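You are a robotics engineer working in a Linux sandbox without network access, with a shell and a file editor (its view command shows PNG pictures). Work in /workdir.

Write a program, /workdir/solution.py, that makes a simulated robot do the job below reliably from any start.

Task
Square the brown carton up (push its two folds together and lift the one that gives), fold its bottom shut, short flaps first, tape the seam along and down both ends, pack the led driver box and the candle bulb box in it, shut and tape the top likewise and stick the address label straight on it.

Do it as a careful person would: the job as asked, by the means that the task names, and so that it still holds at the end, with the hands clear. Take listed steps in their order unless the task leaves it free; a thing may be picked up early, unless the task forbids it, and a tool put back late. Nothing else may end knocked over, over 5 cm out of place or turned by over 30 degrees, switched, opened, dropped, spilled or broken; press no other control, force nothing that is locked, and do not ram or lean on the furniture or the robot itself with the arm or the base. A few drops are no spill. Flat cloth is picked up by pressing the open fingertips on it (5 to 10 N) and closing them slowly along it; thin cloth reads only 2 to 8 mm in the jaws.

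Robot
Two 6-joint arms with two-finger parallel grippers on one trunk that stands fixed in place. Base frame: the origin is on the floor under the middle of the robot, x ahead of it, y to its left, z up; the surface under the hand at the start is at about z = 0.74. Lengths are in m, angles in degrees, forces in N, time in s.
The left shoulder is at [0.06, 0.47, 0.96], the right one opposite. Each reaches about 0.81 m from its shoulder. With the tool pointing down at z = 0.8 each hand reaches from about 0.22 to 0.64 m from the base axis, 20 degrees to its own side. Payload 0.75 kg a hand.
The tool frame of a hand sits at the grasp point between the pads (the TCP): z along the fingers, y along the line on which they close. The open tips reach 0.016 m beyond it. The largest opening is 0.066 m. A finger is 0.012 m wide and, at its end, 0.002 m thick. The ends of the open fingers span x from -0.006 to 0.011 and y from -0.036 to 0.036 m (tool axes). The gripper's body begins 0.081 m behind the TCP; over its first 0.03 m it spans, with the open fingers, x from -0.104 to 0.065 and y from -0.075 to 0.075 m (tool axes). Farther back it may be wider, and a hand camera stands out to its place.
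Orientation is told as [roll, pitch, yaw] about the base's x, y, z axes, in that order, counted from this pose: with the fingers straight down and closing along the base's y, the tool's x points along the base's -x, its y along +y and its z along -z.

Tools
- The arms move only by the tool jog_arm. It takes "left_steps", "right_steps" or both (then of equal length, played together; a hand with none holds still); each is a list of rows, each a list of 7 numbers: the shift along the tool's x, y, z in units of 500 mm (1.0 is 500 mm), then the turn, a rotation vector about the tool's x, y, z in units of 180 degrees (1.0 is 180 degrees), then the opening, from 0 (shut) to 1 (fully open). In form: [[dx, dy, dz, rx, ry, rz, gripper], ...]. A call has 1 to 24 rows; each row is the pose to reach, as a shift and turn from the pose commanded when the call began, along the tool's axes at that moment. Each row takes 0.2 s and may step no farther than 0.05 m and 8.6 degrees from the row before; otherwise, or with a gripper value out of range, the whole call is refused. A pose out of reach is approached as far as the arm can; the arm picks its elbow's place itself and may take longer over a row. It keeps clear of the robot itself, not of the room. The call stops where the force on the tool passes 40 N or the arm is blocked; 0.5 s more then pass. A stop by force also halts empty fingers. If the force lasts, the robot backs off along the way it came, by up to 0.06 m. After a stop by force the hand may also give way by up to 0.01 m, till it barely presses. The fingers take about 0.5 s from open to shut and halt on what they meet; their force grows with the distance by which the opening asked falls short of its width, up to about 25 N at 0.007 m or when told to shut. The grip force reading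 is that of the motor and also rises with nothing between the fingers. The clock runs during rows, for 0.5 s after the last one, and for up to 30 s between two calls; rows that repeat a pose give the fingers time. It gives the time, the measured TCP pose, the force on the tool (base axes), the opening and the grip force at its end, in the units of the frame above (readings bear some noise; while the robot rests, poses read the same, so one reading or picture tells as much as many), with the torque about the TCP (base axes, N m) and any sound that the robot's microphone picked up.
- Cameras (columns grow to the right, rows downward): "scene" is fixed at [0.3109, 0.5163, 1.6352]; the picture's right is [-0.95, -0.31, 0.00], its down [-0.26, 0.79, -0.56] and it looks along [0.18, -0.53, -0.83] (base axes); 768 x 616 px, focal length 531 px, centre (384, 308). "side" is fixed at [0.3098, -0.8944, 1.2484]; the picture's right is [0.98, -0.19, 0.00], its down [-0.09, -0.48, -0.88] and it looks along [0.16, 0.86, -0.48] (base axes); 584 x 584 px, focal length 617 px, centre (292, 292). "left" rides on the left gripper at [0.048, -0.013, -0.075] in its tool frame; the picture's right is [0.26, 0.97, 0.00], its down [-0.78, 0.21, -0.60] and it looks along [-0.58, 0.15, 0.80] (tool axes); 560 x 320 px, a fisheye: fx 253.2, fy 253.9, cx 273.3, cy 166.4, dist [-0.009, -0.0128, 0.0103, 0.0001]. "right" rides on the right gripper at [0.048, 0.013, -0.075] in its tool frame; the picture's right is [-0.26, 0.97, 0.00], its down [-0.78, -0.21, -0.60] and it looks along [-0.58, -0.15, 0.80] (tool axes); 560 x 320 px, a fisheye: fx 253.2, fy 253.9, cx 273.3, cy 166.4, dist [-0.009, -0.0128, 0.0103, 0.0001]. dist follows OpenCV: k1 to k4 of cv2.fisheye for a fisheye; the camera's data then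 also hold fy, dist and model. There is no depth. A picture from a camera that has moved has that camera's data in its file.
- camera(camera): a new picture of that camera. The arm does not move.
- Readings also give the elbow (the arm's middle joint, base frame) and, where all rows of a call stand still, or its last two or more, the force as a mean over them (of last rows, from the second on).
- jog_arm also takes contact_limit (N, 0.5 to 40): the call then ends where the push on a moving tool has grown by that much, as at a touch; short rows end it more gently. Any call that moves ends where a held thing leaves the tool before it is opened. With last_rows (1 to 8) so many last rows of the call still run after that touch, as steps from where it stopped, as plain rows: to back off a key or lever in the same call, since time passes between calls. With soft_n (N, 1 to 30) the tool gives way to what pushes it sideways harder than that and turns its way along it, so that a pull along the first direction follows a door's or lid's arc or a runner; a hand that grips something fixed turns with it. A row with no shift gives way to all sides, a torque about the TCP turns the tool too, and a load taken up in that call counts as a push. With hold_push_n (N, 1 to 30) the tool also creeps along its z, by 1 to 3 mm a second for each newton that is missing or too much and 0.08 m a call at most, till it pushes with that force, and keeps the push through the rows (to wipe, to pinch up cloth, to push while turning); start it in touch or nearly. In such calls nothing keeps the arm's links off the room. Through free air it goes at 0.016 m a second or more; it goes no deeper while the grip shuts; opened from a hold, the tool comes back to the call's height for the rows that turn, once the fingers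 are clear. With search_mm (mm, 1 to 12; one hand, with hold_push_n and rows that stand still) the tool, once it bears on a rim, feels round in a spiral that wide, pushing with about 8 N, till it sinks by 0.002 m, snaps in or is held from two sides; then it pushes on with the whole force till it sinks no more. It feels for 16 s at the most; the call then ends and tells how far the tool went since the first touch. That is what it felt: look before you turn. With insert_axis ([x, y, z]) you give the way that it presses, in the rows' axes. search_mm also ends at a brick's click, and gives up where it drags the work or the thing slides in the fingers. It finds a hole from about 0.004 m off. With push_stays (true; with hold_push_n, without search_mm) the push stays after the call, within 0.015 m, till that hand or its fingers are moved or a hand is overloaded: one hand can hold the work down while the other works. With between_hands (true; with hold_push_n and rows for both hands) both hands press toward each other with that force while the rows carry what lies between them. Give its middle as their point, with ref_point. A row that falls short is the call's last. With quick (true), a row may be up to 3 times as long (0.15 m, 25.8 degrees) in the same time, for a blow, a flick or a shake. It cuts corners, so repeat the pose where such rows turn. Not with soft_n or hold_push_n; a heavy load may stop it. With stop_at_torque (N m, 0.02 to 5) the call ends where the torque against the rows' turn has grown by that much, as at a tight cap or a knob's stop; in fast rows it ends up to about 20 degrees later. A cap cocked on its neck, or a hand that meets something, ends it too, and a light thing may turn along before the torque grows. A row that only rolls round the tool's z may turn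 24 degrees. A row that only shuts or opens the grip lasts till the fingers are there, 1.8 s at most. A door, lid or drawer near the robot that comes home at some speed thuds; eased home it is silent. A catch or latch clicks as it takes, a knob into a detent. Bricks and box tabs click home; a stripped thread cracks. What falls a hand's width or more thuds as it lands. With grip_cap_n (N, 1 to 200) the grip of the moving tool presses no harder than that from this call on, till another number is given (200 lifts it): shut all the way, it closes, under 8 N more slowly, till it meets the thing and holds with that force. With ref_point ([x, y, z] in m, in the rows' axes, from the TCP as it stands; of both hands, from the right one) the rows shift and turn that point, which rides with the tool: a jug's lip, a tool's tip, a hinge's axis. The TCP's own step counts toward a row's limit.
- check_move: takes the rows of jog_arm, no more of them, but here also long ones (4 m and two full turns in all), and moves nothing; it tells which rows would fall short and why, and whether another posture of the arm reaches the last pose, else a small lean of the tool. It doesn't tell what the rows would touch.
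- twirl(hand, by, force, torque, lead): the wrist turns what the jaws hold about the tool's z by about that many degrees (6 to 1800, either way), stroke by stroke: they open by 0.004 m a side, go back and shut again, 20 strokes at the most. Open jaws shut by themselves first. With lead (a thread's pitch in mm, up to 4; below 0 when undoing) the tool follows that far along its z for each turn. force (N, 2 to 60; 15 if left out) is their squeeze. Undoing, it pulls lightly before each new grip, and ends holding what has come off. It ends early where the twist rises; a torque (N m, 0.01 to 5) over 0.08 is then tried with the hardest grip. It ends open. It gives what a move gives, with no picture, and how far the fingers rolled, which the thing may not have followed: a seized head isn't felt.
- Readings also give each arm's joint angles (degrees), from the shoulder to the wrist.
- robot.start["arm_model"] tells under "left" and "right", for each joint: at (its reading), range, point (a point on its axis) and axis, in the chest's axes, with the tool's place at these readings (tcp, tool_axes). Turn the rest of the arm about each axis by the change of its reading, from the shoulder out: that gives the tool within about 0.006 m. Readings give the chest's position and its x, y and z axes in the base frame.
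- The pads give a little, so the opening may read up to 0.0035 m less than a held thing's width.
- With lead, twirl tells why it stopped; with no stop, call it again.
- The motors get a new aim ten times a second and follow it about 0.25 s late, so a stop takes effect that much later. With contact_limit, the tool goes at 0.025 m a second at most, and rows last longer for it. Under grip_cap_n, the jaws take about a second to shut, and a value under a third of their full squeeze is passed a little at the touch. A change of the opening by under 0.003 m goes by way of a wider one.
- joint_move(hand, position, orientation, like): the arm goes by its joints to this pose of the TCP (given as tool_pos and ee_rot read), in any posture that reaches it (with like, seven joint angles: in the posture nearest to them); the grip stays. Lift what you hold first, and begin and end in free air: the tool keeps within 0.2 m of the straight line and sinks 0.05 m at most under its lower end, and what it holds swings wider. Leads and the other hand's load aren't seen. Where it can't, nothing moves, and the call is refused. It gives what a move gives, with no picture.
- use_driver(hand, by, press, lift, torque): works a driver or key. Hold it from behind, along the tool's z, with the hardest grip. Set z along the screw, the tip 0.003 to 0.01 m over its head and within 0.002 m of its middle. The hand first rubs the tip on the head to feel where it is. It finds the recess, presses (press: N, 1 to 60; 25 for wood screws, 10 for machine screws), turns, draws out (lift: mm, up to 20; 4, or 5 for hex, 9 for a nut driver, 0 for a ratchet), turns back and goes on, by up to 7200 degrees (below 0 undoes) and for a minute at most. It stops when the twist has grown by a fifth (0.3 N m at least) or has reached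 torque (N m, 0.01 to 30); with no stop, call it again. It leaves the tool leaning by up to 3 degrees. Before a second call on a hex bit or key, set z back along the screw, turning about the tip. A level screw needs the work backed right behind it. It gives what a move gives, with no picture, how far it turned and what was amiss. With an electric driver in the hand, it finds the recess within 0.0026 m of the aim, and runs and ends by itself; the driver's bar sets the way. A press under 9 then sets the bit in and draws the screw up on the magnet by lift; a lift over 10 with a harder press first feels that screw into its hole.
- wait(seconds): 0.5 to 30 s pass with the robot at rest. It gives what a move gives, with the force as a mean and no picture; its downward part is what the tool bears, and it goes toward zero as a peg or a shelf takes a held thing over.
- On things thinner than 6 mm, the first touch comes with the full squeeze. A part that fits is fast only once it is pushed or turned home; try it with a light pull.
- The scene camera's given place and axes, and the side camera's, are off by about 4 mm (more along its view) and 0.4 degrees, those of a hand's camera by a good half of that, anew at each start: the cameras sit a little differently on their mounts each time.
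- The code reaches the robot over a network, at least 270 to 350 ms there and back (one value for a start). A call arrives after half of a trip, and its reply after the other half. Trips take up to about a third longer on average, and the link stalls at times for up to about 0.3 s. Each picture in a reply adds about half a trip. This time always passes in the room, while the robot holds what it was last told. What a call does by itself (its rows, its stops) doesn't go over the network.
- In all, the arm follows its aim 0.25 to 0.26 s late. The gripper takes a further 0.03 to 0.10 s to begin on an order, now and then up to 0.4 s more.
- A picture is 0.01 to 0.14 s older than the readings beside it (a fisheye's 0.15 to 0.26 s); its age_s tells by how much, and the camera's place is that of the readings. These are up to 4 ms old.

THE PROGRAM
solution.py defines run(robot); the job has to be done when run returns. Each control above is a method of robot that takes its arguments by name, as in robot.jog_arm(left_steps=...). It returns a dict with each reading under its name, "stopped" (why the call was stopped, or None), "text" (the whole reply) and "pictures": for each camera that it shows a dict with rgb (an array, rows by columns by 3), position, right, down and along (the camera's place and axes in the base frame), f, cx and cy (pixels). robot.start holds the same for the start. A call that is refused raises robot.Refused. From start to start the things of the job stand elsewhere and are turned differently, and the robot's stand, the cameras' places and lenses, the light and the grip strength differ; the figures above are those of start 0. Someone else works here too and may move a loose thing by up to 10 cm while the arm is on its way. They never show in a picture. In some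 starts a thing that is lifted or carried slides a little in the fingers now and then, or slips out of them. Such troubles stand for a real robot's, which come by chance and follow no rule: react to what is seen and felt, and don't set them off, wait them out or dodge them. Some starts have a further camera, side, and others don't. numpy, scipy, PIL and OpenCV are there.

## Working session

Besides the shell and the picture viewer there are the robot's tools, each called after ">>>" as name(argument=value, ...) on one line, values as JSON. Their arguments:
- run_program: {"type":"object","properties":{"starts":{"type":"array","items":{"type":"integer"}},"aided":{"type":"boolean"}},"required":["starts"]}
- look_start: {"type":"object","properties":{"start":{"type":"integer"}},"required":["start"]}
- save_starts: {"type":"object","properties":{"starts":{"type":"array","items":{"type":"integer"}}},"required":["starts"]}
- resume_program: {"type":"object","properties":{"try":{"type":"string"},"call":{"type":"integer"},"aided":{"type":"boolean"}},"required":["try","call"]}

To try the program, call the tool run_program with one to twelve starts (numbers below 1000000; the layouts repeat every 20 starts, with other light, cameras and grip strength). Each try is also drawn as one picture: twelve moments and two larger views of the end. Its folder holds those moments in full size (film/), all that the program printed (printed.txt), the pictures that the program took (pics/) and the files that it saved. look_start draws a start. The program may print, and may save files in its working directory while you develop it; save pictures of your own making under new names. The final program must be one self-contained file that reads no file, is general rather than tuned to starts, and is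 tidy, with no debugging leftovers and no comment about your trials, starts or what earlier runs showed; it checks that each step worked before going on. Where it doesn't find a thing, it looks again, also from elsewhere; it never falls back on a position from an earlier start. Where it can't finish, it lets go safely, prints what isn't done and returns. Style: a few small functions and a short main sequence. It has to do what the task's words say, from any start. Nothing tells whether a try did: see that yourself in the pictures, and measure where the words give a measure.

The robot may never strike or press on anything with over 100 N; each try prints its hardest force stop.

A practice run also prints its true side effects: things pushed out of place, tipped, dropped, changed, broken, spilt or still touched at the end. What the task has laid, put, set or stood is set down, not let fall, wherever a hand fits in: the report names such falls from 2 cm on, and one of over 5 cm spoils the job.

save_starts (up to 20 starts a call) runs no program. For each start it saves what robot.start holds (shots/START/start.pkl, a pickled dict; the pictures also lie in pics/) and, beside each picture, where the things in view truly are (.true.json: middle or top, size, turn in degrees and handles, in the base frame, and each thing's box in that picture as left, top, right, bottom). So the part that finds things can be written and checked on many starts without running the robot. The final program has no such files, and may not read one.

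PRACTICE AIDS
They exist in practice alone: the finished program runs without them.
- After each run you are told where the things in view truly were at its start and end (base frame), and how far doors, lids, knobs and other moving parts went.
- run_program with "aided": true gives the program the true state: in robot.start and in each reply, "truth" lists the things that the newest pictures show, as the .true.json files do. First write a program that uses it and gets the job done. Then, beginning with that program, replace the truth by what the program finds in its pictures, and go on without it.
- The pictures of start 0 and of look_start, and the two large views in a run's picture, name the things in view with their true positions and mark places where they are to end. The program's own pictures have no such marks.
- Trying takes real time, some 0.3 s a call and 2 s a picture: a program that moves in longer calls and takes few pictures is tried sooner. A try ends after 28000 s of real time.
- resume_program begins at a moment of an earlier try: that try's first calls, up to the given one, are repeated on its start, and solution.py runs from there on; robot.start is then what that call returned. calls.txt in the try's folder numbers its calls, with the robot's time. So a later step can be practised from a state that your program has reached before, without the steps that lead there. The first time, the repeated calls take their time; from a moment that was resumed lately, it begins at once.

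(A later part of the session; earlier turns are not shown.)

View /workdir/v/e1.png

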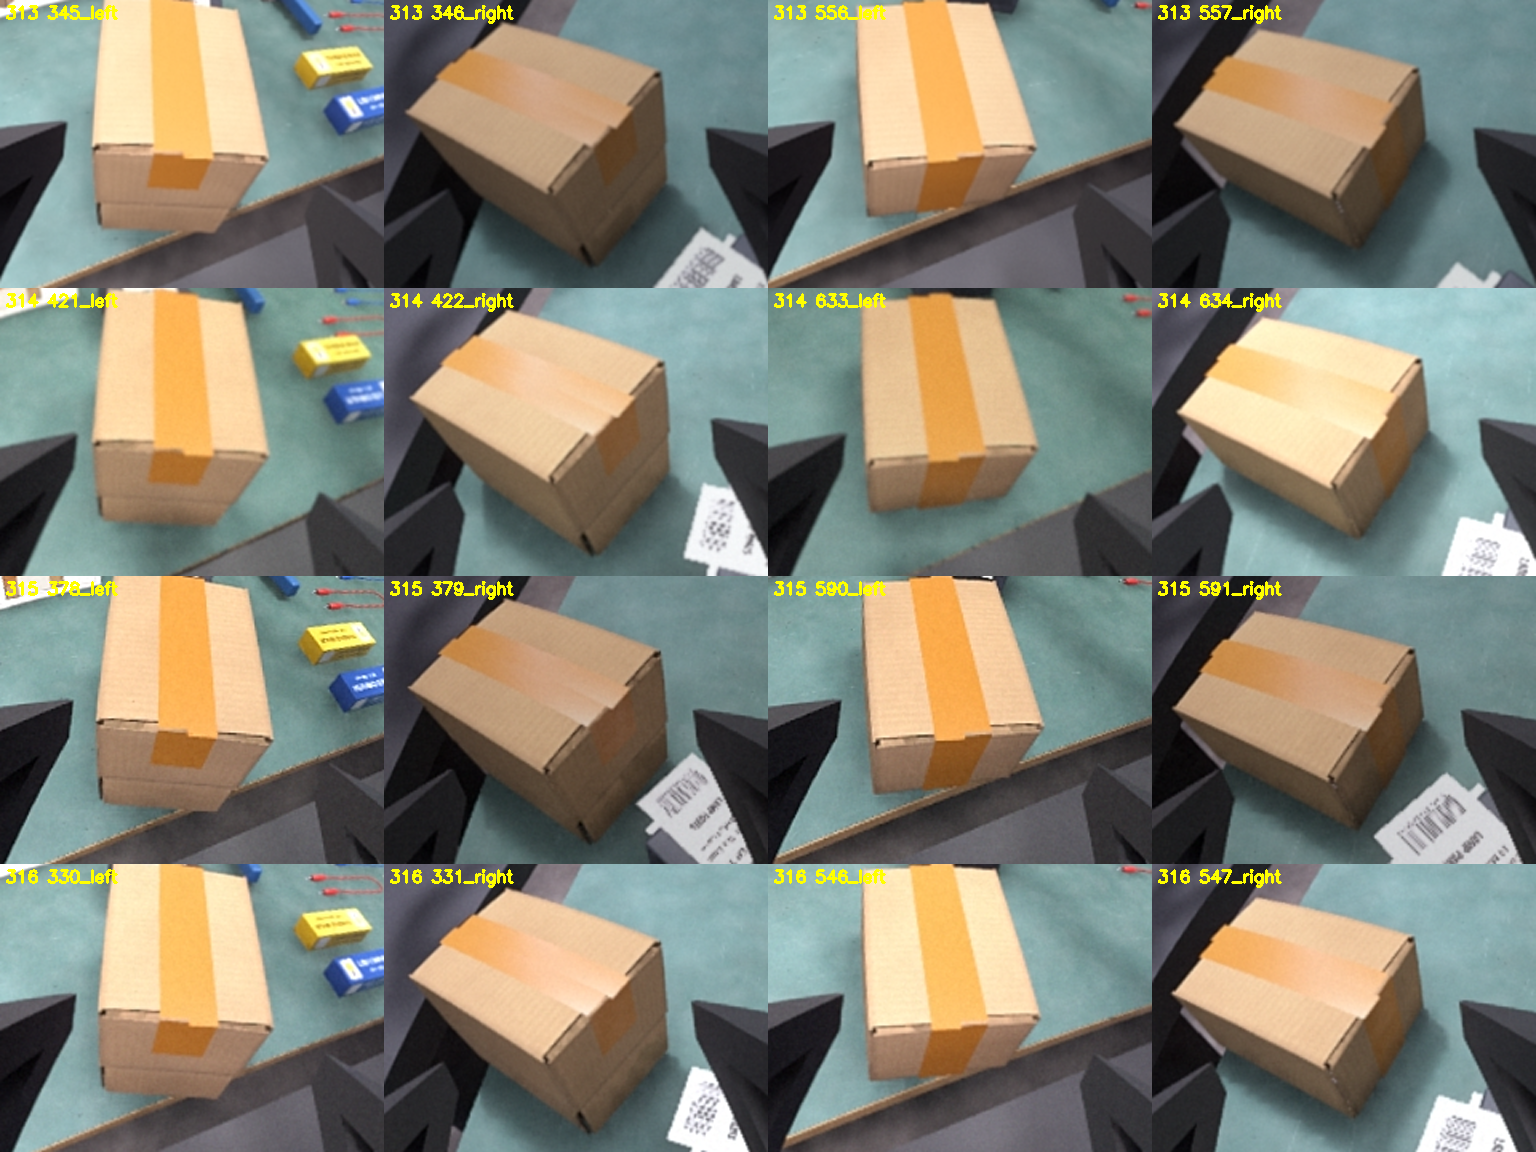

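View /workdir/v/e2.png

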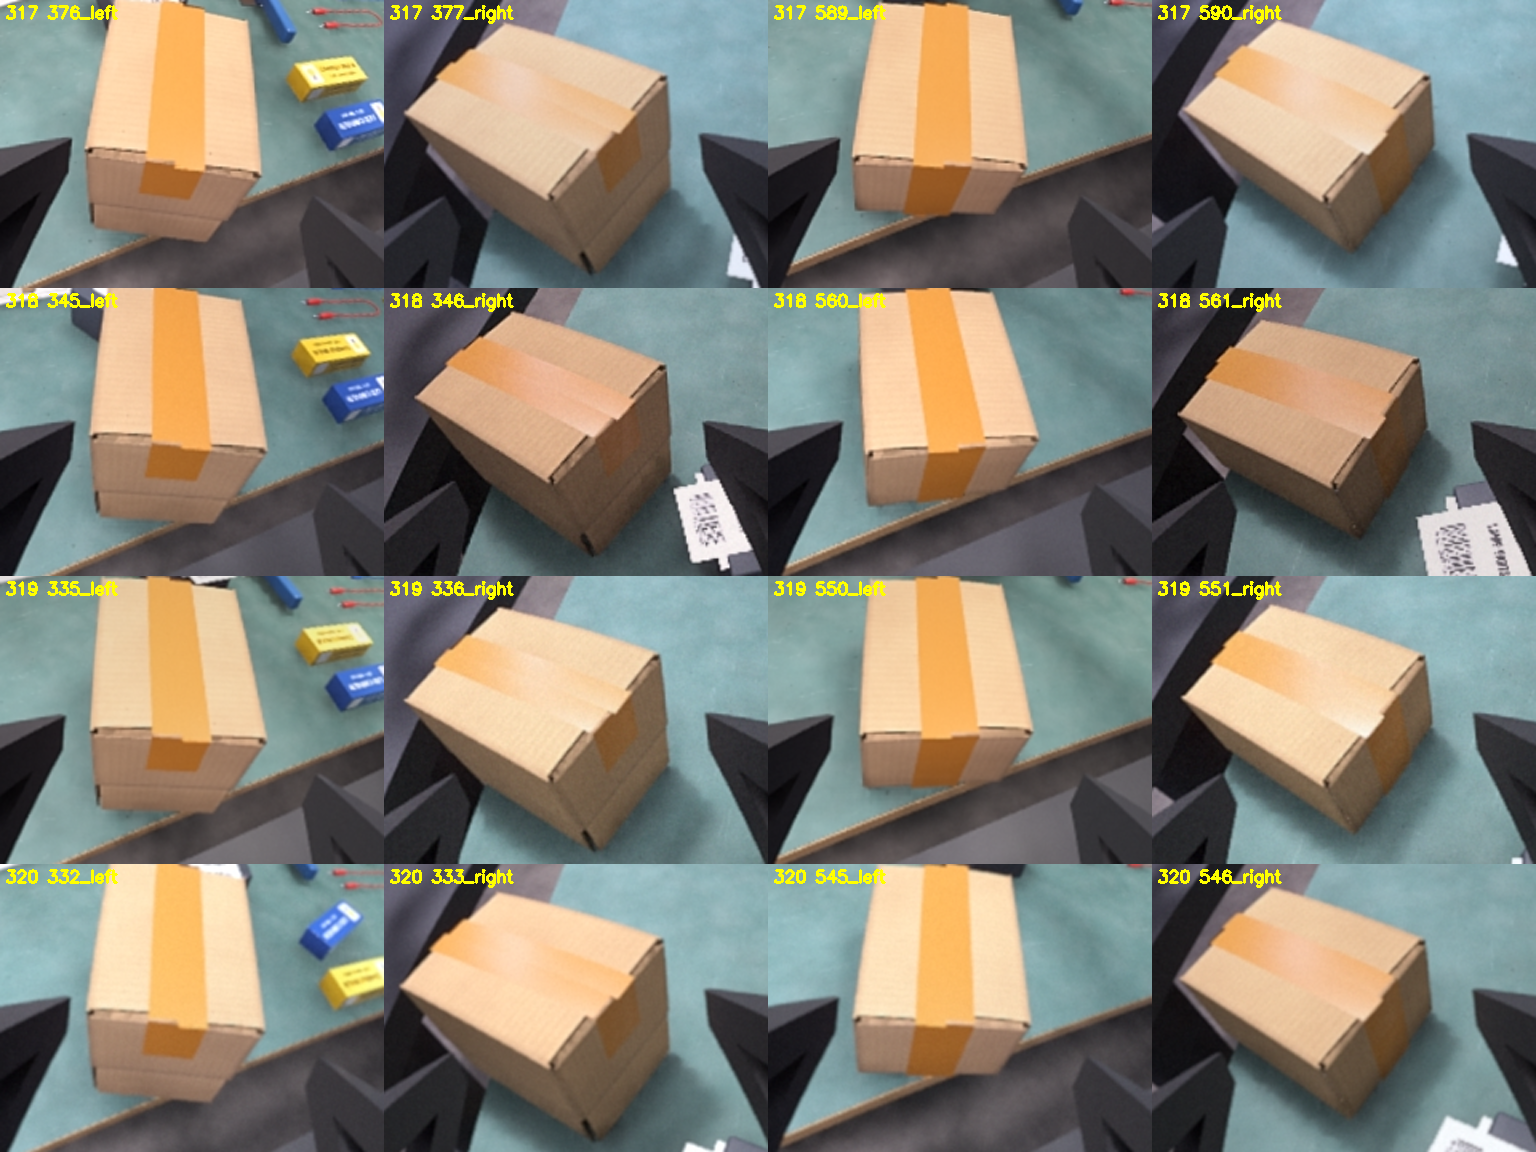

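View /workdir/v/e3.png

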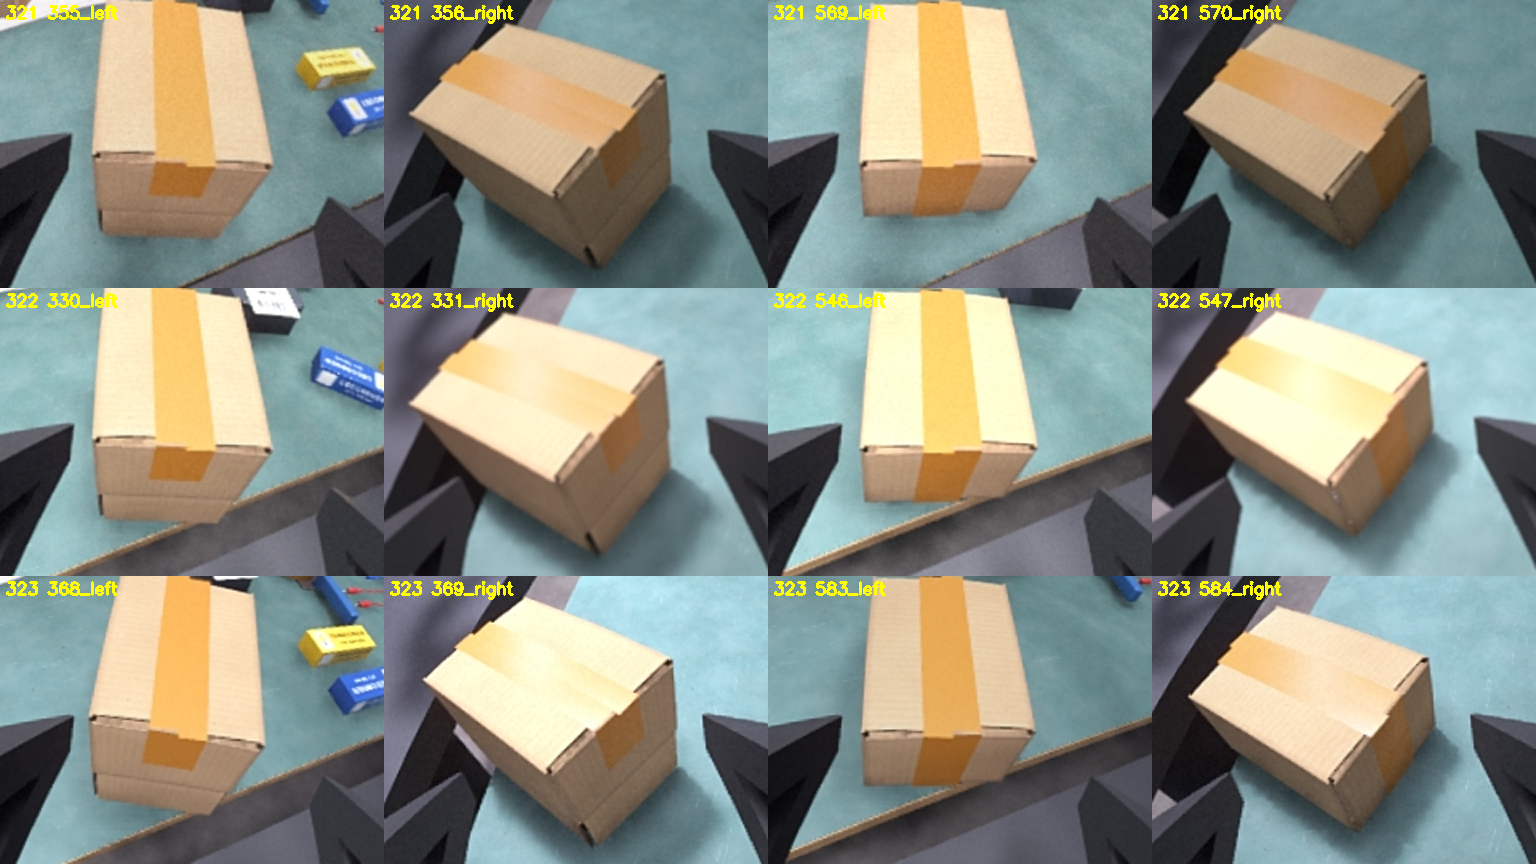

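```bash
cd /workdir && cat runs/107_start312/printed.txt | head -40; cat runs/107_start312/solution.py | head -40; sed -n 470,560p runs/106_start312/calls.txt | tr '\n' ';'; echo; cat runs/106_start312/printed.txt; cat stub.py; cat exp.py; cat dev.py
```

```text
import sys; sys.path.insert(0,'/workdir')
from dev import *
def run(robot):
    try:
        exec(open('/workdir/exp.py').read(),globals()); main(robot)
    except Exception: print(traceback.format_exc()[-900:])
470 1218.7 s jog_arm;471 1220.3 s jog_arm;472 1223.3 s jog_arm;473 1223.6 s camera;474 1230.4 s jog_arm;475 1232.0 s jog_arm;476 1232.3 s camera;477 1235.3 s jog_arm;478 1238.9 s jog_arm;479 1244.5 s jog_arm;480 1246.5 s jog_arm;481 1247.9 s jog_arm;482 1248.2 s camera;483 1253.0 s jog_arm;484 1254.4 s jog_arm;485 1254.6 s camera;486 1257.2 s jog_arm;487 1258.8 s jog_arm;488 1259.8 s jog_arm;489 1261.2 s jog_arm;490 1262.6 s jog_arm;491 1264.0 s jog_arm;492 1267.3 s jog_arm;493 1268.5 s jog_arm;494 1269.7 s jog_arm;495 1271.5 s jog_arm;496 1273.7 s jog_arm;497 1279.3 s jog_arm;498 1281.4 s jog_arm;499 1283.8 s jog_arm;500 1284.1 s camera;501 1286.6 s jog_arm;502 1288.8 s jog_arm;503 1290.4 s jog_arm;504 1291.8 s jog_arm;505 1294.6 s jog_arm;506 1297.0 s jog_arm;507 1298.7 s jog_arm;508 1299.9 s jog_arm;509 1301.3 s jog_arm;510 1302.7 s jog_arm;511 1305.1 s jog_arm;512 1306.5 s jog_arm;513 1307.9 s jog_arm;514 1309.3 s jog_arm;515 1310.7 s jog_arm;516 1312.1 s jog_arm;517 1313.5 s jog_arm;518 1316.3 s jog_arm;519 1318.6 s jog_arm;520 1320.1 s jog_arm;521 1322.3 s jog_arm;522 1324.1 s jog_arm;523 1329.9 s jog_arm;524 1333.1 s jog_arm;525 1336.3 s jog_arm;526 1338.3 s jog_arm;527 1340.1 s jog_arm;528 1342.0 s jog_arm;529 1347.6 s jog_arm;530 1353.2 s jog_arm;531 1358.4 s jog_arm;532 1358.7 s camera;533 1359.2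 s camera;534 1366.2 s jog_arm;535 1371.8 s jog_arm;536 1373.8 s jog_arm;537 1374.1 s camera;538 1374.5 s camera;539 1376.1 s jog_arm;540 1377.7 s jog_arm;541 1378.7 s jog_arm;542 1380.1 s jog_arm;543 1381.7 s jog_arm;544 1382.9 s jog_arm;545 1388.5 s jog_arm;546 1394.1 s jog_arm;547 1396.5 s jog_arm;548 1396.8 s camera;549 1397.2 s camera;550 1404.5 s jog_arm;551 1410.1 s jog_arm;552 1414.9 s jog_arm;553 1416.1 s jog_arm;554 1418.3 s jog_arm;555 1421.6 s jog_arm;556 1423.0 s jog_arm;557 1424.5 s jog_arm;558 1426.6 s jog_arm;559 1428.4 s jog_arm;560 1430.0 s jog_arm;
tape the top: some of the tape is missing
tape the top: stopped in row 12 (left hand): the force on the tool passed its limit at 40 N (the readings are from after the stop); the commanded pose is now the measured one
tape the top: some of the tape is missing
tape the top: the tape gun has slid in the jaws
tape the top: some of the tape is missing
tape the top: the tape gun has slid in the jaws
tape the top: some of the tape is missing
Not done: tape the top, turn the carton toward the label, stick the label on
import sys; sys.path.insert(0,'/workdir')
from dev import *
def run(robot):
    try:
        exec(open('/workdir/exp.py').read(),globals()); main(robot)
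    except Exception: print(traceback.format_exc()[-900:])
def main(robot):
    rig=start(robot)
    print(robot.start['text'][:900])
    for c in ('scene','side','left','right'):
        try: rig.call('camera',camera=c)
        except Exception as e: print(e)
    for k,v in rig.truth.items():
        if 'gun' in k or k=='brown carton' or 'top flap' in k or 'tape' in k: print(k,v)
    rig.tr=rig.truth
    tip,piv,pry,G,ro=true_hold(rig); c=t_carton(rig,UPRIGHT); e=c.centre-0.1037*c.u+0.0037*Z; w=-c.u
    print('roller',mm(vec((ro-e)@w,(ro-e)@left_of(w),(ro-e)[2])),'piv',piv,'pry',pry,'al',-np.degrees(np.arctan2(G[2,0],G[2,1])),'tip',mm(tip),c)
"""development harness: logging, state pickles, truth stubs"""
import sys,os,glob,pickle,traceback,json,time
import numpy as np
np.set_printoptions(precision=4,suppress=True,linewidth=170)
def load(parts=None):
    import types
    m=types.ModuleType('prog'); sys.modules['prog']=m
    for f in sorted(glob.glob('/workdir/src/*.py')): exec(compile(open(f).read(),os.path.basename(f),'exec'),m.__dict__)
    return m
P=load(); from prog import *
OFFS={10:{'left':vec(0.1,0.2,-0.8,-1.0,2.0,-3.4),'right':vec(0.6,0.5,-0.3,-2.4,0.2,-0.5)},
      11:{'left':vec(1.6,0.1,-0.2,-3.4,-0.7,2.6),'right':vec(-0.9,0.2,-0.3,2.2,1.1,0.4)}}
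mm=lambda v:'['+' '.join('%d'%round(x*1000) for x in v)+']'
def note(rig,r):
    rig.tr={t['name']:t for t in r.get('truth',[])}; rig.truth.update(rig.tr); rig.last={k:v for k,v in r.items() if k not in('pictures','truth')} if 'left_ee_rot' in r else rig.last
def save(rig):
    r=rig.robot; rig.robot=None; pickle.dump(rig,open(f'state_{rig.n}.pkl','wb')); rig.robot=r
_call=Rig.call
def call(rig,name,**k):
    if rig.n>rig.saved: pass
    r=_call(rig,name,**k); rig.n+=1; note(rig,r)
    if r.get('stopped'): print('  STOPPED',rig.n,name,r['stopped'][:130])
    if name=='joint_move': print('  anchor',rig.n,k['hand'])
    for l in r['text'].split('\n'):
        if not l.startswith(('time','left_','right_','chest','taken','stops so far','stopped in','left joints allow','right joints allow')): print('  >>',rig.n,l[:170])
    return r
Rig.call=call
def saving(f):
    def g(rig,*a,**k):
        try: return f(rig,*a,**k)
        finally:
            save(rig)
            if VERBOSE[0] and f.__name__=='play': report(rig,([s.name for s in traceback.extract_stack() if s.filename[1]=='_' and s.name not in('move','go','both','shift','approach','approach_both','attempt')]or[''])[-1][:11])
    return g
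VERBOSE=[0]
Rig.play=saving(Rig.play); Rig.anchor=saving(Rig.anchor)
def true_hold(rig):
    g=rig.tr.get('blue tape gun')
    if not g: return
    p,R=rig.right.measured(); c=R.T@(vec(*g['centre'])-p); d=c-R.T@(vec(*g['handles'][0])-p)
    piv=np.degrees(np.arctan2(d[0],d[2])); pry=np.degrees(np.arcsin(-d[1]/norm(d)))-10.8
    G=(rot(Z,-pry)@facing(X,piv)).T
    return -G.T@c,piv,pry,R@G,p+R@(c+G@ROLLER)
def rel(rig,p):
    if not hasattr(rig,'ref'): return p
    e,w=rig.ref; return vec((p-e)@w,(p-e)@left_of(w),(p-e)[2])
def report(rig,tag=''):
    s=f'[{rig.n}] {tag}'
    for a in rig.arms[rig.right.load[1]>0:]:
        p,R=a.measured(); t=f" {a.name[0].upper()}{mm(p)} e{mm(p-a.aim().tip)}"+(' w%.1f'%(a.width*1e3) if a.grip==0 and a.width>0.001 else '')
        if t!=rig.shown.get(a.name): s+=t
        rig.shown[a.name]=t
    T=rig.tr; c=T.get('brown carton')
    t=(f" c{mm(c['centre'])} y{c.get('yaw',999):.0f} t{c.get('tilt')}" if c else '')+' '+' '.join(''.join(w[0] for w in k.split()[2:4])+'%.0f'%v['now'] for k,v in sorted(T.items()) if 'now' in v and 'carton' in k and abs(v['now'])>2 and 'back wall' not in k and 'right wall' not in k)
    if t!=rig.shown.get('c'): s+=t
    rig.shown['c']=t
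    if rig.right.load[1] and true_hold(rig):
        tip,piv,pry,G,ro=true_hold(rig)
        s+=f" piv{piv:.0f} pry{pry:.1f} al{-np.degrees(np.arctan2(G[2,0],G[2,1])):.0f} roller{mm(rel(rig,ro))} tip{mm(tip)}"
    print(s)
def held_report(rig,tag=''):
    if HELD[0] and tag.startswith(HELD[0]) and tag[0]!='h' and 'rgb' in (p:=rig.call('camera',camera='right')['pictures']['right']) and true_hold(rig):
        pickle.dump(dict(pic=p,hold=true_hold(rig),reading=rig.right.reading,width=rig.right.width),open(f'held_{rig.n}.pkl','wb'))
    if VERBOSE[0] or HELD[0] and tag.startswith(HELD[0]): report(rig,tag)
HELD=[0]
_ch=P.check_hold
def check_hold(rig):
    try: return _ch(rig)
    finally: report(rig,'hold %s %.0f'%(mm(rig.hold.tip),rig.hold.pivot))
P.check_hold=check_hold
_fc=P.find_carton
def find_carton(rig,*a):
    c=_fc(rig,*a)
    if c.flaps!=a[1]: print('    flaps',c.flaps,'not',a[1])
    return c
P.find_carton=find_carton
_si=P.share_inside
def share_inside(*a):
    r=_si(*a); print('    share %.2f'%r); return r
P.share_inside=share_inside
_ex=P.expect
def expect(ok,msg):
    f=sys._getframe(1); L=f.f_locals; n=f.f_code.co_name
    if n=='check_tape' and 'tints' in L: print('    tints',*[mm(t/10) for t in L['tints']])
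    if n=='check_clamp': print('    gap %.0f'%(1000*(L['gap']-L['width'])))
    if n=='check_label' and 'askew' not in msg: print('    label fit %.2f'%L['fit'],mm(spot_of(L['pose'],UPRIGHT)-L['centre']),'%.1f'%(L['pose'][2]-yaw_of(L['u'])))
    _ex(ok,msg)
P.expect=expect
def start(robot,state=None,offs=None,edge=0.25):
    sys.stdout=open('log.txt','w',buffering=1)
    if state: rig=pickle.load(open(state,'rb')); rig.robot=robot
    else:
        rig=Rig(robot); rig.n=0; rig.saved=0; rig.truth={}; rig.shown={}; 
        if offs:
            for a in rig.arms: a.errors[:6]=OFFS[offs][a.name]; a.restart()
    note(rig,robot.start); return rig
# ---- truth
def t_theta(T):
    for k in('left','right'):
        if f'brown carton {k} wall' in T: return T[f'brown carton {k} wall']['now']
    return 180-T['brown carton back wall']['now']
def flat_of(T):
    c=T['brown carton inside']; u=heading(c['yaw']); return Thing(at_height(c.get('centre') or c['top'],TABLE)+0.0445*left_of(u)+0.07*u,u)
def t_flat(rig):
    return flat_of(rig.truth)
def t_tube(rig):
    c=rig.truth['brown carton']; return Tube(at_height(c['centre'],TABLE),heading(c['yaw']),t_theta(rig.tr))
TCarton=namedtuple('TCarton','centre u skew shorts longs')
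def t_carton(rig,height):
    T=rig.truth; end='bottom' if height>0.88 else 'top'; F={k:T[f'brown carton {k} {end} flap'] for k in('left','right','front','back')}
    p={k:vec(*f['pivot']) for k,f in F.items()}; c=np.mean(list(p.values()),0); u=unit(at_height(np.cross(p['front']-p['back'],Z),0))
    a=vec(*F['front']['axis']); u=unit(at_height(p['left']-p['right'],0)); u=u*np.sign(u@vec(1,-1,0))
    sh=sorted(('left','right'),key=lambda k:p[k]@u); lo=sorted(('front','back'),key=lambda k:-p[k]@left_of(u))
    return TCarton(at_height(c,height),u,t_theta(T)-90,vec(*[F[k]['now'] for k in sh]),vec(*[F[k]['now'] for k in lo]))
def t_thing(rig,name):
    t=rig.truth[name]; return Thing(vec(*t['centre']),heading(t['yaw']))
# ---- logging of the real perception
_photo=P.photograph
def photograph(rig,arm):
    p=_photo(rig,arm); save(rig); return p
P.photograph=photograph
def truth_pose(rig,shape,n):
    T=rig.truth
    if shape is FLAT: t=flat_of(T); return vec(*t.centre[:2]*1e3,yaw_of(t.u))
    if shape.name=='carton' and n==4: c=T['brown carton']; return vec(*vec(*c['centre'][:2])*1e3,c['yaw'],t_theta(T))
    if shape.name=='carton':
        h=INVERTED if len(shape.parts(*shape.angles)['card'])==8 else UPRIGHT; t=t_carton(rig,h); return vec(*t.centre[:2]*1e3,yaw_of(t.u),t.skew,*t.shorts,*t.longs)
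    t=T[{'tape gun':'blue tape gun'}.get(shape.name,shape.name)]; return vec(*vec(*t['centre'][:2])*1e3,t['yaw'])
def compare(rig,shape,pose):
    try: t=truth_pose(rig,shape,len(pose))
    except Exception: return 'at %s'%pose.round().astype(int).tolist()
    e=pose[:3]-t[:3]; e[2]=wrap(e[2],180); return 'true %s err %s'%(t.round().astype(int).tolist(),e.round().astype(int).tolist())+(' ang %s'%pose[3:].round().astype(int).tolist() if len(pose)>3 else '')
RIG=[None]
_rec=P.recognise
def recognise(pictures,shape):
    pose,fit=_rec(pictures,shape)
    if RIG[0]: print(f'[{RIG[0].n}] see {shape.name[:6]} fit {fit:.2f}',compare(RIG[0],shape,pose))
    return pose,fit
P.recognise=recognise
_ref=P.refine
def refine(pictures,shape,pose,*a):
    pose,fit=_ref(pictures,shape,pose,*a); who=sys._getframe(1).f_code.co_name
    if RIG[0] and who=='confirm': print(f'[{RIG[0].n}] {who} fit {fit:.2f}',compare(RIG[0],shape,pose))
    return pose,fit
P.refine=refine
_adj=P.adjust
def adjust(pictures,shape,pose,reaches,belief):
    r=_adj(pictures,shape,pose,reaches,belief)
    if RIG[0] and belief.arms and len(reaches)==4: print(f'[{RIG[0].n}] calibrate fit {r[1]:.2f}',compare(RIG[0],shape,r[0]))
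    return r
P.adjust=adjust
def steps(rig,first=0,last=99,tries=True):
    RIG[0]=rig
    for i,s in list(enumerate(P.STEPS))[first:last+1]:
        print(f'[{rig.n}] == {i} {s[0]}  t={rig.last.get("time",0):.0f}'); save(rig)
        if not P.attempt(rig,*s): print('FAILED',s[0]); return
    rest(rig,*rig.arms); print('DONE t=%.0f'%rig.last['time'])
def resume(robot,*runs):
    """the state of one of the runs that fits the moment resumed from"""
    t=robot.start['time']; q=vec(*robot.start.get('right_joint angles',[0]*7)); best=[]
    for r in runs:
        for d in glob.glob(f'/workdir/runs/{r}*'):
            for l in open(d+'/calls.txt'):
                w=l.split(); f=f'{d}/state_{w[0]}.pkl'
                if w[0].isdigit() and abs(float(w[1])-t)<1.5 and os.path.exists(f): best.append((norm(vec(*pickle.load(open(f,'rb')).last['right_joint angles'])-q)+abs(float(w[1])-t),f))
    rig=start(robot,min(best)[1]); print('from',min(best)); RIG[0]=rig; return rig
```

```bash
cd /workdir && cat src/a_core.py
```

```text
"""Squares up a flat carton, tapes its bottom, packs two boxes, tapes its top and labels it.

Lengths are in m, angles in degrees, forces in N. A hand's place is the point between its
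fingertips; its axes are the columns of a matrix, z along the fingers and y across the jaws.
"""
from collections import namedtuple
from contextlib import suppress
from functools import partial
from itertools import product

import cv2
import numpy as np
from scipy.linalg import block_diag
from scipy.ndimage import gaussian_filter, gaussian_filter1d, map_coordinates, maximum_filter
from scipy.spatial.transform import Rotation

X, Y, Z = np.eye(3)
NONE = np.zeros(3)
TABLE = 0.74


class Trouble(Exception):
    """A step did not work out."""


class Stalled(Trouble):
    """An arm could not follow its rows."""


class Unseen(Trouble):
    """A thing was not found where it was looked for."""


def expect(condition, otherwise):
    if not condition:
        raise Trouble(otherwise)


# ---------------------------------------------------------------- geometry

def vec(*values):
    return np.array(values, float)


def norm(v):
    return float(np.linalg.norm(v))


def unit(v):
    return v / norm(v)


def sin(deg):
    return np.sin(np.radians(deg))


def cos(deg):
    return np.cos(np.radians(deg))


def wrap(deg, period=360):
    return (deg + period / 2) % period - period / 2


def heading(deg):
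    return vec(cos(deg), sin(deg), 0)


def yaw_of(v):
    return np.degrees(np.arctan2(v[1], v[0]))


def left_of(v):
    return vec(-v[1], v[0], 0)


def at_height(p, z):
    return vec(p[0], p[1], z)


def rot(axis, deg=1.0):
    """Rotation about a unit axis, or by a rotation vector in degrees."""
    return cv2.Rodrigues(np.radians(axis * deg))[0]


def turn_between(a, b):
    """Rotation vector, in degrees, that takes axes a to axes b."""
    return Rotation.from_matrix(b @ a.T).as_rotvec(degrees=True)


def frame(z, y):
    z = unit(z)
    y = unit(y - z * (y @ z))
    return np.c_[np.cross(y, z), y, z]


def lean(toward, deg, y):
    """Hand axes with the fingers pointing down, tipped by deg toward a level direction."""
    return frame(toward * sin(deg) - Z * cos(deg), y)


def facing(toward, pitch):
    """Hand axes with the camera up and the fingers pitched below a level direction."""
    return lean(toward, 90 - pitch, -left_of(toward))


# ---------------------------------------------------------------- arms

UPPER_ARM, FOREARM, HAND, TIP = vec(0.05955, 0, 0.3), 0.3, 0.2157, 0.016
FLANGE = np.array([[0, 0, 1], [0, 1, 0], [-1, 0, 0]], float)
DOWN = np.diag([-1.0, 1, -1])
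LOW, HIGH = vec(-175, -104, 2, -175, -105, -175), vec(175, 70, 178, 175, 126, 175)
STIFFNESS = vec(80, 200, 200, 44, 54, 13.6)
REACH = 0.575

# Where a hand is to go; a field left out stays as it was. force is what the hand is to exert.
Aim = namedtuple("Aim", "tip axes grip force", defaults=(None,) * 4)
# What is known of the errors of some arms.
Belief = namedtuple("Belief", "arms errors covariance")


class Arm:
    """One arm: its kinematics, its calibration and what it was last told."""

    def __init__(self, name, reply):
        self.name = name
        self.side = 1 if name == "left" else -1
        self.shoulder = vec(0.06, 0.47 * self.side, 0.96)
        self.errors = np.zeros(12)    # of the six joint readings and of the camera's mount
        self.contact = NONE           # where it pushes, in hand axes from the tip
        self.load = NONE, 0.0         # where a carried weight acts, and how much it is
        self.grip = 1.0
        self.read(reply)
        self.restart()

    def read(self, reply):
        angles = Rotation.from_euler("xyz", reply[self.name + "_ee_rot"], degrees=True)
        axes = angles.as_matrix() @ DOWN
        self.reading = vec(*reply[self.name + "_tool_pos"]) + TIP * axes[:, 2], axes
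        self.joints = np.delete(vec(*reply[self.name + "_joint angles"]), 2)
        self.width = reply[self.name + "_grip_width"]

    def restart(self):
        """Takes the pose that the arm has now as the one that it was told."""
        self.sent, self.planned = self.reading, self.joints + self.errors[:6]
        self.trend, self.force, self.adrift = np.zeros(6), NONE, True

    def measured(self):
        return self.forward(self.joints + self.errors[:6])

    def aim(self):
        return Aim(*self.forward(self.planned), self.grip, self.force)

    def forward(self, q):
        axes = rot(Z, -self.side * q[0]) @ rot(Y, q[1])
        elbow = self.shoulder + axes @ UPPER_ARM
        axes = axes @ rot(Y, q[2] - 90)
        wrist = elbow + FOREARM * axes[:, 0]
        axes = axes @ rot(X, -self.side * q[3]) @ rot(Y, q[4]) @ rot(X, -self.side * q[5])
        return wrist + HAND * axes[:, 0], axes @ FLANGE

    def error_covariance(self):
        """How the errors spread: the hand may be read some degrees off, but its tip only by millimetres."""
        q = vec(0, 45, 100, 0, 45, 0)
        shifts = np.array([self.forward(q + e[:6])[0] - self.forward(q)[0] for e in np.eye(12)]) / 0.002
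        spread = vec(1, 0.4, 0.5, 2.5, 1.5, 3, 2, 2, 3, 0.25, 0.25, 0.25)
        return np.linalg.inv(shifts @ shifts.T + np.diag(spread ** -2))

    def stretch(self, tip, axes):
        return norm(tip - HAND * axes[:, 2] - self.shoulder)

    def postures(self, tip, axes):
        """The joint angles for a pose, with the wrist bent either way."""
        wrist = tip - HAND * axes[:, 2] - self.shoulder
        a, d, out = norm(UPPER_ARM), norm(wrist), norm(wrist[:2])
        if d > a + FOREARM - 0.004:
            raise Trouble(f"the {self.name} hand cannot reach there")
        upper = np.arctan2(wrist[2], out) + np.arccos((a * a + d * d - FOREARM ** 2) / (2 * a * d))
        fore = np.degrees(np.arctan2(wrist[2] - a * np.sin(upper), out - a * np.cos(upper)))
        q1 = np.degrees(np.arctan2(UPPER_ARM[2], UPPER_ARM[0]) - upper)
        rest = (rot(Z, yaw_of(wrist)) @ rot(Y, -fore)).T @ axes @ FLANGE.T
        q3, q4, q5 = Rotation.from_matrix(rest).as_euler("XYX", degrees=True)
        q = vec(yaw_of(wrist), q1, 90 - fore - q1, q3, q4, q5) * [-self.side, 1, 1, -self.side, 1, -self.side]
        return q, wrap(q * [1, 1, 1, 1, -1, 1] + [0, 0, 0, 180, 0, 180])

    def inverse(self, tip, axes, near):
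        options = [near + wrap(q - near) for q in self.postures(tip, axes)]
        return min(options, key=lambda q: np.abs(q - near).sum())

    def posture_for(self, aims):
        """Joint angles for the first aim from which the arm can go on through all the others."""
        def cost(first):
            track = [first]
            for aim in complete(self.aim(), aims):
                track.append(self.inverse(aim.tip, aim.axes, track[-1]))
            margin = min((np.array(track) - LOW).min(), (HIGH - np.array(track)).min())
            return 100 * max(12 - margin, 0) + 0.3 * np.abs(first - self.planned).sum() + 100 * (first[4] < -10)
        return min(self.postures(*aims[0][:2]), key=cost)

    def joint_track(self, goal, grip, n):
        """Steps by the joints to a goal, on which the hand does not dip."""
        track, heights = [], (self.aim().tip[2], self.forward(goal)[0][2])
        shares = np.arange(1, n + 1) / n
        bent = np.abs(np.interp(shares, (0, 1), (self.planned[4], goal[4]))) > 16
        rolls = np.cumsum(bent + 1e-3) / np.sum(bent + 1e-3)    # a straight wrist must not roll
        for t, roll in zip(shares, rolls):
            q = self.planned + vec(t, t, t, roll, t, roll) * (goal - self.planned)
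            tip, axes = self.forward(q)
            dip = np.interp(t, (0, 1), heights) - tip[2]
            if dip > 0 and self.stretch(tip + dip * Z, axes) < 0.6:
                q[:3] = self.postures(tip + dip * Z, axes)[0][:3]
            track.append((q, self.grip if grip is None else grip, NONE))
        return track

    def deflection(self, q, point, force):
        """How far the soft joints give way when a point of the hand exerts a force."""
        def work(q):
            tip, axes = self.forward(q)
            return force @ (tip + axes @ point)
        if not force.any():
            return np.zeros(6)
        torque = [(work(q + 0.01 * e) - work(q)) / np.radians(0.01) for e in np.eye(6)]
        return np.degrees(torque / STIFFNESS)

    def motor_pose(self, q, force):
        """The pose to ask for so that the arm gets to q despite sag, friction and the force."""
        self.trend = np.clip(self.trend + (q - self.planned) / 0.15, -1, 1)
        self.planned, self.force = q, force
        upper, fore = norm(UPPER_ARM) * cos(78.8 - q[1]), FOREARM * cos(q[1] + q[2] - 90)
        sag = vec(0, 0.25 + 3.4 * upper + 0.9 * fore, 0.48, 0, -0.06, 0)
        friction = vec(0.17, 0.25 + 1.4 * upper + fore, 0.58, 0.25, 0.3, 0.24)
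        give = self.deflection(q, self.contact, force) + self.deflection(q, self.load[0], self.load[1] * Z)
        return self.forward(q - self.errors[:6] - sag + friction * self.trend + give)


def complete(start, aims):
    """The aims with the fields that they leave out filled in."""
    filled = [start]
    for aim in aims:
        filled.append(Aim(*[old if new is None else new for old, new in zip(filled[-1], aim)]))
    return filled[1:]


def blend(a, b, t):
    """The pose a share t of the way from pose a to pose b."""
    return a[0] + t * (b[0] - a[0]), rot(turn_between(a[1], b[1]), t) @ a[1]


def rows_needed(a, b, step, turn):
    return max(norm(b[0] - a[0]) / step, norm(turn_between(a[1], b[1])) / turn)


class Rig:
    """The robot, and what has been learnt about it and its table."""

    def __init__(self, robot):
        self.robot = robot
        self.left, self.right = Arm("left", robot.start), Arm("right", robot.start)
        self.arms = self.left, self.right
        self.belief = Belief(self.arms, np.zeros(24), block_diag(*[arm.error_covariance() for arm in self.arms]))
        self.edge = None              # x of the table's front edge
        self.places = {}              # where each thing was last seen
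        self.hold = None              # how the tape gun sits in the jaws
        self.home = None              # where the tape gun belongs, while it is away
        self.put_back = None          # lays what the right hand carries where it came from
        self.heard = ""

    def call(self, name, **arguments):
        try:
            reply = getattr(self.robot, name)(**arguments)
        except self.robot.Refused as refusal:
            raise Trouble(f"{name} was refused: {refusal}")
        for arm in self.arms:
            if arm.name + "_ee_rot" in reply:
                arm.read(reply)
        self.heard += "".join(line for line in reply["text"].split("\n") if line.startswith("heard"))
        return reply

    def send(self, rows, **options):
        """Sends rows, each {arm: (tip, axes, grip)}, as shifts and turns from the last pose."""
        steps = {}
        for arm in rows[0]:
            start, base = arm.sent
            steps[arm.name + "_steps"] = [
                [*(base.T @ (tip - start - TIP * (axes - base)[:, 2]) / 0.5).tolist(),
                 *(base.T @ turn_between(base, axes) / 180).tolist(), float(grip)]
                for tip, axes, grip in (row[arm] for row in rows)]
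        reply = self.call("jog_arm", **steps, **options)
        trouble = reply["stopped"] and Trouble(reply["stopped"])
        for arm, (tip, axes, grip) in rows[-1].items():
            short = f"{arm.name} hand out of reach" in reply["text"]
            arm.sent, arm.grip, arm.adrift = (tip, axes), grip, arm.adrift or short
            if short and norm(arm.reading[0] - tip) > 0.04:
                trouble = trouble or Stalled(f"the {arm.name} hand fell short")
        if trouble:
            for arm in rows[0]:
                arm.restart()
            raise trouble

    def play(self, tracks, **options):
        """Plays {arm: [(joint angles, grip, force), ...]}, the arms in step."""
        rows, last = [], {arm: arm.sent for arm in tracks}
        for points in zip(*tracks.values()):
            poses = {arm: arm.motor_pose(q, force) for arm, (q, _, force) in zip(tracks, points)}
            n = 1 + int(max(rows_needed(last[arm], poses[arm], 0.046, 8.3) for arm in tracks))
            rows += [{arm: (*blend(last[arm], poses[arm], (i + 1) / n), point[1])
                      for arm, point in zip(tracks, points)} for i in range(n)]
            last = poses
        for i in range(0, len(rows), 24):
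            self.send(rows[i:i + 24], **options)

    def move(self, paths, step=0.03, turn=6, hold=0, **options):
        """Moves the hands of {arm: [aims]} on straight lines, in step."""
        tracks = {arm: [(arm.planned, arm.grip, arm.force)] for arm in paths}
        paths = {arm: [arm.aim()] + complete(arm.aim(), aims) for arm, aims in paths.items()}
        for legs in zip(*[zip(aims, aims[1:]) for aims in paths.values()]):
            n = 1 + int(max(max(rows_needed(a, b, step, turn), norm(b.force - a.force) / 2.5) for a, b in legs))
            for (arm, (a, b)), t in product(zip(paths, legs), np.arange(1, n + 1) / n):
                q = arm.inverse(*blend(a, b, t), tracks[arm][-1][0])
                if (q < LOW - 1).any() or (q > HIGH + 1).any():
                    raise Trouble(f"the {arm.name} arm cannot take that pose")
                tracks[arm].append((q, b.grip, a.force + t * (b.force - a.force)))
        self.play({arm: track[1:] + track[-1:] * hold for arm, track in tracks.items()}, **options)

    def go(self, arm, *aims, **options):
        self.move({arm: aims}, **options)

    def both(self, *pairs, **options):
        """Moves both hands through pairs of aims, the left one first."""
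        self.move(dict(zip(self.arms, zip(*pairs))), **options)

    def shift(self, arms, by, **options):
        """Moves a hand, or several, by a vector and takes their push off."""
        arms = [arms] if isinstance(arms, Arm) else arms
        self.move({arm: [within_reach(arm, Aim(arm.aim().tip + by, arm.aim().axes, force=NONE))]
                   for arm in arms}, **options)

    def swing(self, paths):
        """Goes through free air to the first aim of each {arm: [aims]}, in a posture fit for the rest."""
        goals = {arm: arm.posture_for(aims) for arm, aims in paths.items()}
        n = 1 + int(max(np.max(np.abs(q - arm.planned) / [4, 4, 4, 7, 6, 8]) for arm, q in goals.items()))
        with suppress(Stalled):
            self.play({arm: arm.joint_track(goals[arm], aims[0].grip, n) for arm, aims in paths.items()})
        for arm, goal in goals.items():
            if arm.adrift or np.abs(arm.joints + arm.errors[:6] - goal).max() > 3:
                self.anchor(arm, goal)

    def anchor(self, arm, goal):
        """Brings an arm that has strayed to its posture, if the robot finds a way."""
        tip, axes = arm.motor_pose(goal, NONE)
        angles = Rotation.from_matrix(axes @ DOWN).as_euler("xyz", degrees=True)
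        with suppress(Trouble):
            self.call("joint_move", hand=arm.name, position=(tip - TIP * axes[:, 2]).tolist(),
                      orientation=angles.tolist(), like=np.insert(goal, 2, 0).tolist())
            arm.sent, arm.adrift = (tip, axes), False
        if norm(arm.reading[0] - tip) > 0.04:
            arm.restart()
            raise Trouble(f"the {arm.name} hand does not get to its place")

    def approach(self, arm, *aims, then=(), **options):
        """Swings to the first aim and moves through the others; then will follow later."""
        self.swing({arm: (*aims, *then)})
        self.go(arm, *aims[1:], **options)

    def approach_both(self, *pairs, then=()):
        self.swing(dict(zip(self.arms, zip(*pairs, *then))))
        self.both(*pairs[1:])


def raised(aim, height):
    return aim._replace(tip=aim.tip + height * Z, force=NONE)


def raised_pair(pair, height):
    return [raised(aim, height) for aim in pair]


def within_reach(arm, aim):
    """The aim, with the fingers tipped outward as far as the arm needs to reach it."""
    away = unit(at_height(aim.tip - arm.shoulder, 0))
    for deg in range(0, 60, 2):
        axes = rot(-left_of(away), deg) @ aim.axes
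        if arm.stretch(aim.tip, axes) < REACH:
            break
    return aim._replace(axes=axes)


def reach_down(arm, points, y):
    """Hand axes that point as nearly down as the arm can at all the points."""
    far = max(points, key=lambda p: norm(p - arm.shoulder))
    return within_reach(arm, Aim(far, frame(-Z, y))).axes
```

```bash
cd /workdir && cat src/b3_look.py; cat ro.py
```

```text
# ---------------------------------------------------------------- looking

# A view is the line of sight's yaw (inward) and pitch, the wrist's distance and the hand's roll.
CALIBRATION_VIEWS = (45, 48, 0.48, -70), (105, 48, 0.45, 70), (80, 68, 0.46, 130), (20, 65, 0.5, -20)
OTHER_VIEWS = ((0, 0, 0, 0), (-8, -6, 0.02, 0), (-25, -12, 0.04, 0), (10, 6, 0.08, 40), (-15, -4, 0.1, -40),
               (0, 0, 0.02, 0))
# Where a search of the table looks, and at which yaw.
SWEEP_VIEWS = (0.4, -0.05, 60), (0.55, -0.15, 40), (0.4, -0.3, 60), (0.65, -0.45, 30), (0.42, -0.52, 45)


def viewpoint(arm, target, yaw, pitch, distance, roll):
    """The aim at which the hand's camera looks at the target, the wrist that far off or as near as it gets."""
    wanted = target - distance * (heading(-arm.side * yaw) * cos(pitch) - Z * sin(pitch)) - arm.shoulder
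    wrist = arm.shoulder + unit(wanted) * np.clip(norm(wanted), 0.27, 0.56)
    sight = unit(target - wrist)
    axes = rot(sight, arm.side * roll) @ frame(sight, -left_of(sight)) @ rot(Y, 8)
    posture = arm.postures(wrist + HAND * axes[:, 2], axes)[0]
    return Aim(*arm.forward(np.clip(posture, LOW + 20, HIGH - 20)), 1)


def rest(rig, *arms):
    """Takes hands out of the way."""
    rig.swing({arm: [Aim(vec(0.3, 0.45 * arm.side, 1.04), facing(-arm.side * Y, 80), 1)] for arm in arms})


def photograph(rig, arm):
    return Picture(arm, rig.call("camera", camera=arm.name)["pictures"][arm.name])


def look(rig, arms, target, view):
    rig.swing({arm: [viewpoint(arm, target, *view)] for arm in arms})
    return [photograph(rig, arm) for arm in arms]


def spot_of(pose, height=TABLE):
    return vec(*pose[:2] / 1000, height)


def locate(rig, shape, arms, height, view, enough=0.72, variants=()):
    """Looks for a thing where it was last, then from elsewhere; gives its pose, the pictures and its shape."""
    for change in OTHER_VIEWS:
        target = at_height(rig.places[shape.name], height)
        pictures = look(rig, arms, target, np.add(view, change))
        pose, fit = recognise(pictures, shape)
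        fits = [(pose, fit + 0.03 * bool(variants), shape)]
        for other in variants:
            start = climb(pictures, other, vec(*pose[:3], *other.angles), (6, 3, 1.5))[1]
            fits.append((*refine(pictures, other, start), other))
        pose, fit, seen = best_of(fits)
        if fit > enough:
            rig.places[shape.name] = spot_of(pose)
            if norm(spot_of(pose, height) - target) < 0.11:
                return pose, pictures, seen
    raise Unseen(f"the {shape.name} is not to be seen as it should be")


def confirm(rig, arm, shape, thing):
    """The thing as the hand sees it from close by, just before taking it."""
    pose, fit = refine([photograph(rig, arm)], shape, vec(*1000 * thing.centre[:2], yaw_of(thing.u)), (16, 12, 8, 5, 4))
    expect(fit > 0.4, f"the {shape.name} has moved")
    return Thing(spot_of(pose, thing.centre[2]), heading(pose[2]))


def slots_first(pictures, pose):
    """The flat carton's pose, turned so that the slots between its flaps lie where its model has them."""
    def contrast(yaw):
        lines = np.moveaxis(np.mgrid[-0.036:-0.022:0.001, -0.11:0.11:0.005, :1], 0, 3)[:, :, 0]
        points = spot_of(pose, TABLE + 0.012) + lines @ rot(Z, yaw).T
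        pixels = [(picture, picture.project(points)) for picture in pictures]
        return sum(np.std(sample(picture.rgb[..., 1], at), 0) @ np.min(sample(picture.evidence("card"), at) > 0, 0)
                   for picture, at in pixels)
    return vec(*pose[:2], max(pose[2], pose[2] + 180, key=contrast))


def find_flat(rig, arms):
    pose, pictures, _ = locate(rig, FLAT, arms, TABLE, (62, 54, 0.54, 0), 0.65)
    pose = refine(pictures, FLAT, slots_first(pictures, pose))[0]
    return Thing(spot_of(pose), heading(pose[2]))


def calibrate(rig):
    """Learns more of the errors of both arms from pictures of the flat carton, and returns these pictures."""
    pictures, before = [], [arm.errors for arm in rig.arms]
    for arm in rig.arms:
        pictures += [look(rig, [arm], rig.places[FLAT.name], view)[0] for view in CALIBRATION_VIEWS]
        rest(rig, arm)
    pose = adjust(pictures, FLAT, recognise(pictures[3:4], FLAT)[0], (24, 20, 16, 12, 8, 6), rig.belief)[0]
    pose, fit, belief = adjust(pictures, FLAT, slots_first(pictures, pose), (6, 4, 3, 3), rig.belief)
    for arm, errors in zip(rig.arms, before):
        arm.errors = arm.errors if fit > 0.8 else errors
        arm.planned = arm.planned + (arm.errors - errors)[:6]
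    expect(fit > 0.8, "the pictures of the flat carton do not agree")
    rig.belief, rig.places[FLAT.name] = belief, spot_of(pose)
    return pictures


def sweep(rig, shapes):
    """Looks all over the right half of the table and notes where the loose things seem to be."""
    pictures = [look(rig, [rig.right], vec(x, y, TABLE), (yaw, 58, 0.52, 0))[0] for x, y, yaw in SWEEP_VIEWS]
    for shape in shapes:
        pose, fit = recognise(pictures, shape)
        if fit < 0.6:
            pose, fit = best_of([(pose, fit), *(recognise([picture], shape) for picture in pictures)])
        if fit > 0.4 or shape.name not in rig.places:
            rig.places[shape.name] = spot_of(pose)


def survey(rig):
    """Calibrates the arms, and finds the table's front edge and the things on the table."""
    rest(rig, *rig.arms)
    pictures = look(rig, [rig.left], vec(0.45, 0.15, TABLE), (50, 60, 0.58, 0))
    rig.places[FLAT.name] = spot_of(recognise(pictures, FLAT)[0])
    pictures = calibrate(rig)
    pixels = [(picture, picture.project(GRID + TABLE * Z)) for picture in pictures]
    bare = sum(sample(picture.evidence("table"), at) > 0.9 for picture, at in pixels)
    rig.edge = GRID[np.argmax(np.mean(bare > 1, 1) > 0.2), 0, 0] - 0.005
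    sweep(rig, (*BOXES, GUN, LABEL))


def find_tube(rig):
    """The lying carton and the angle at which its walls stand; u points to the right."""
    pose = locate(rig, TUBE, rig.arms, TABLE + 0.05, (68, 50, 0.56, 0))[0]
    return Tube(spot_of(pose), heading(pose[2]), pose[3])


def find_carton(rig, height, flaps):
    """The standing carton, its upper flaps likely to be as given; u points ahead or to the right."""
    variants = [carton_shape(height, *other) for other in FLAPS if other != flaps]
    pose, pictures, shape = locate(rig, carton_shape(height, *flaps), rig.arms, height - 0.03, (75, 50, 0.56, 0),
                                   0.76, variants)
    return Carton(spot_of(pose, height), heading(wrap(pose[2] + 35, 180) - 35), shape.angles[2:4], pictures)


def check_flaps(rig, height, *flaps):
    expect(find_carton(rig, height, flaps[0]).flaps in flaps, "the flaps do not stand as they should")


def find_thing(rig, shape, height, view, enough=0.7):
    """Looks for a loose thing round its last place and, failing that, all over the table."""
    find = partial(locate, rig, shape, [rig.right], TABLE + height, view, enough)
    try:
        pose = find()[0]
    except Unseen:
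        sweep(rig, [shape])
        pose = find()[0]
    return Thing(spot_of(pose, TABLE + height), heading(pose[2]))


def find_box(rig, shape):
    return find_thing(rig, shape, 0.02, (60, 55, 0.43, 0))


def find_gun(rig):
    return find_thing(rig, GUN, 0.029, (0, 62, 0.43, 180))


def find_label(rig):
    return find_thing(rig, LABEL, 0.075, (50, 55, 0.42, 0), 0.5)
from dev import *
d=glob.glob(f'runs/{sys.argv[1]}*')[0]; C={int(l.split()[0]):l.split()[3] for l in open(d+'/calls.txt') if l[0].isdigit()}; last=''
for n in range(int(sys.argv[2]),int(sys.argv[3])+1):
    f=f'{d}/state_{n}.pkl'
    if not os.path.exists(f) or C.get(n)=='camera': continue
    r=pickle.load(open(f,'rb')); a=r.right; t=true_hold(r); p,R=a.measured()
    if not t or not r.hold: continue
    tip,piv,pry,G,ro=t; h=r.hold; tp,ax=a.aim()[:2]
    want=tp+ax@facing(X,h.pivot).T@rot(Z,h.pry)@(ROLLER-h.tip); c=t_carton(r,INVERTED if r.truth['brown carton']['centre'][2]>0.83 else UPRIGHT)
    e=c.centre+0.1037*c.u+0.0037*Z; w=-c.u; rl=lambda p:vec((p-e)@w,(p-e)@left_of(w),(p-e)[2])
    snd=' '.join(l[6:] for l in r.last['text'].split('\n') if l.startswith('heard'))
    print(n,f"ro{mm(rl(ro))} aim{mm(rl(want))} piv{piv:.0f}/{h.pivot:.0f} pry{pry:.1f}/{h.pry:.1f} al{-np.degrees(np.arctan2(G[2,0],G[2,1])):.0f} w{a.width*1e3:.1f} g{r.last['right_gripper_force']:.0f} c{mm(c.centre[:2])}{yaw_of(c.u):.0f} L{mm(c.longs/1e3)}{snd}")
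```

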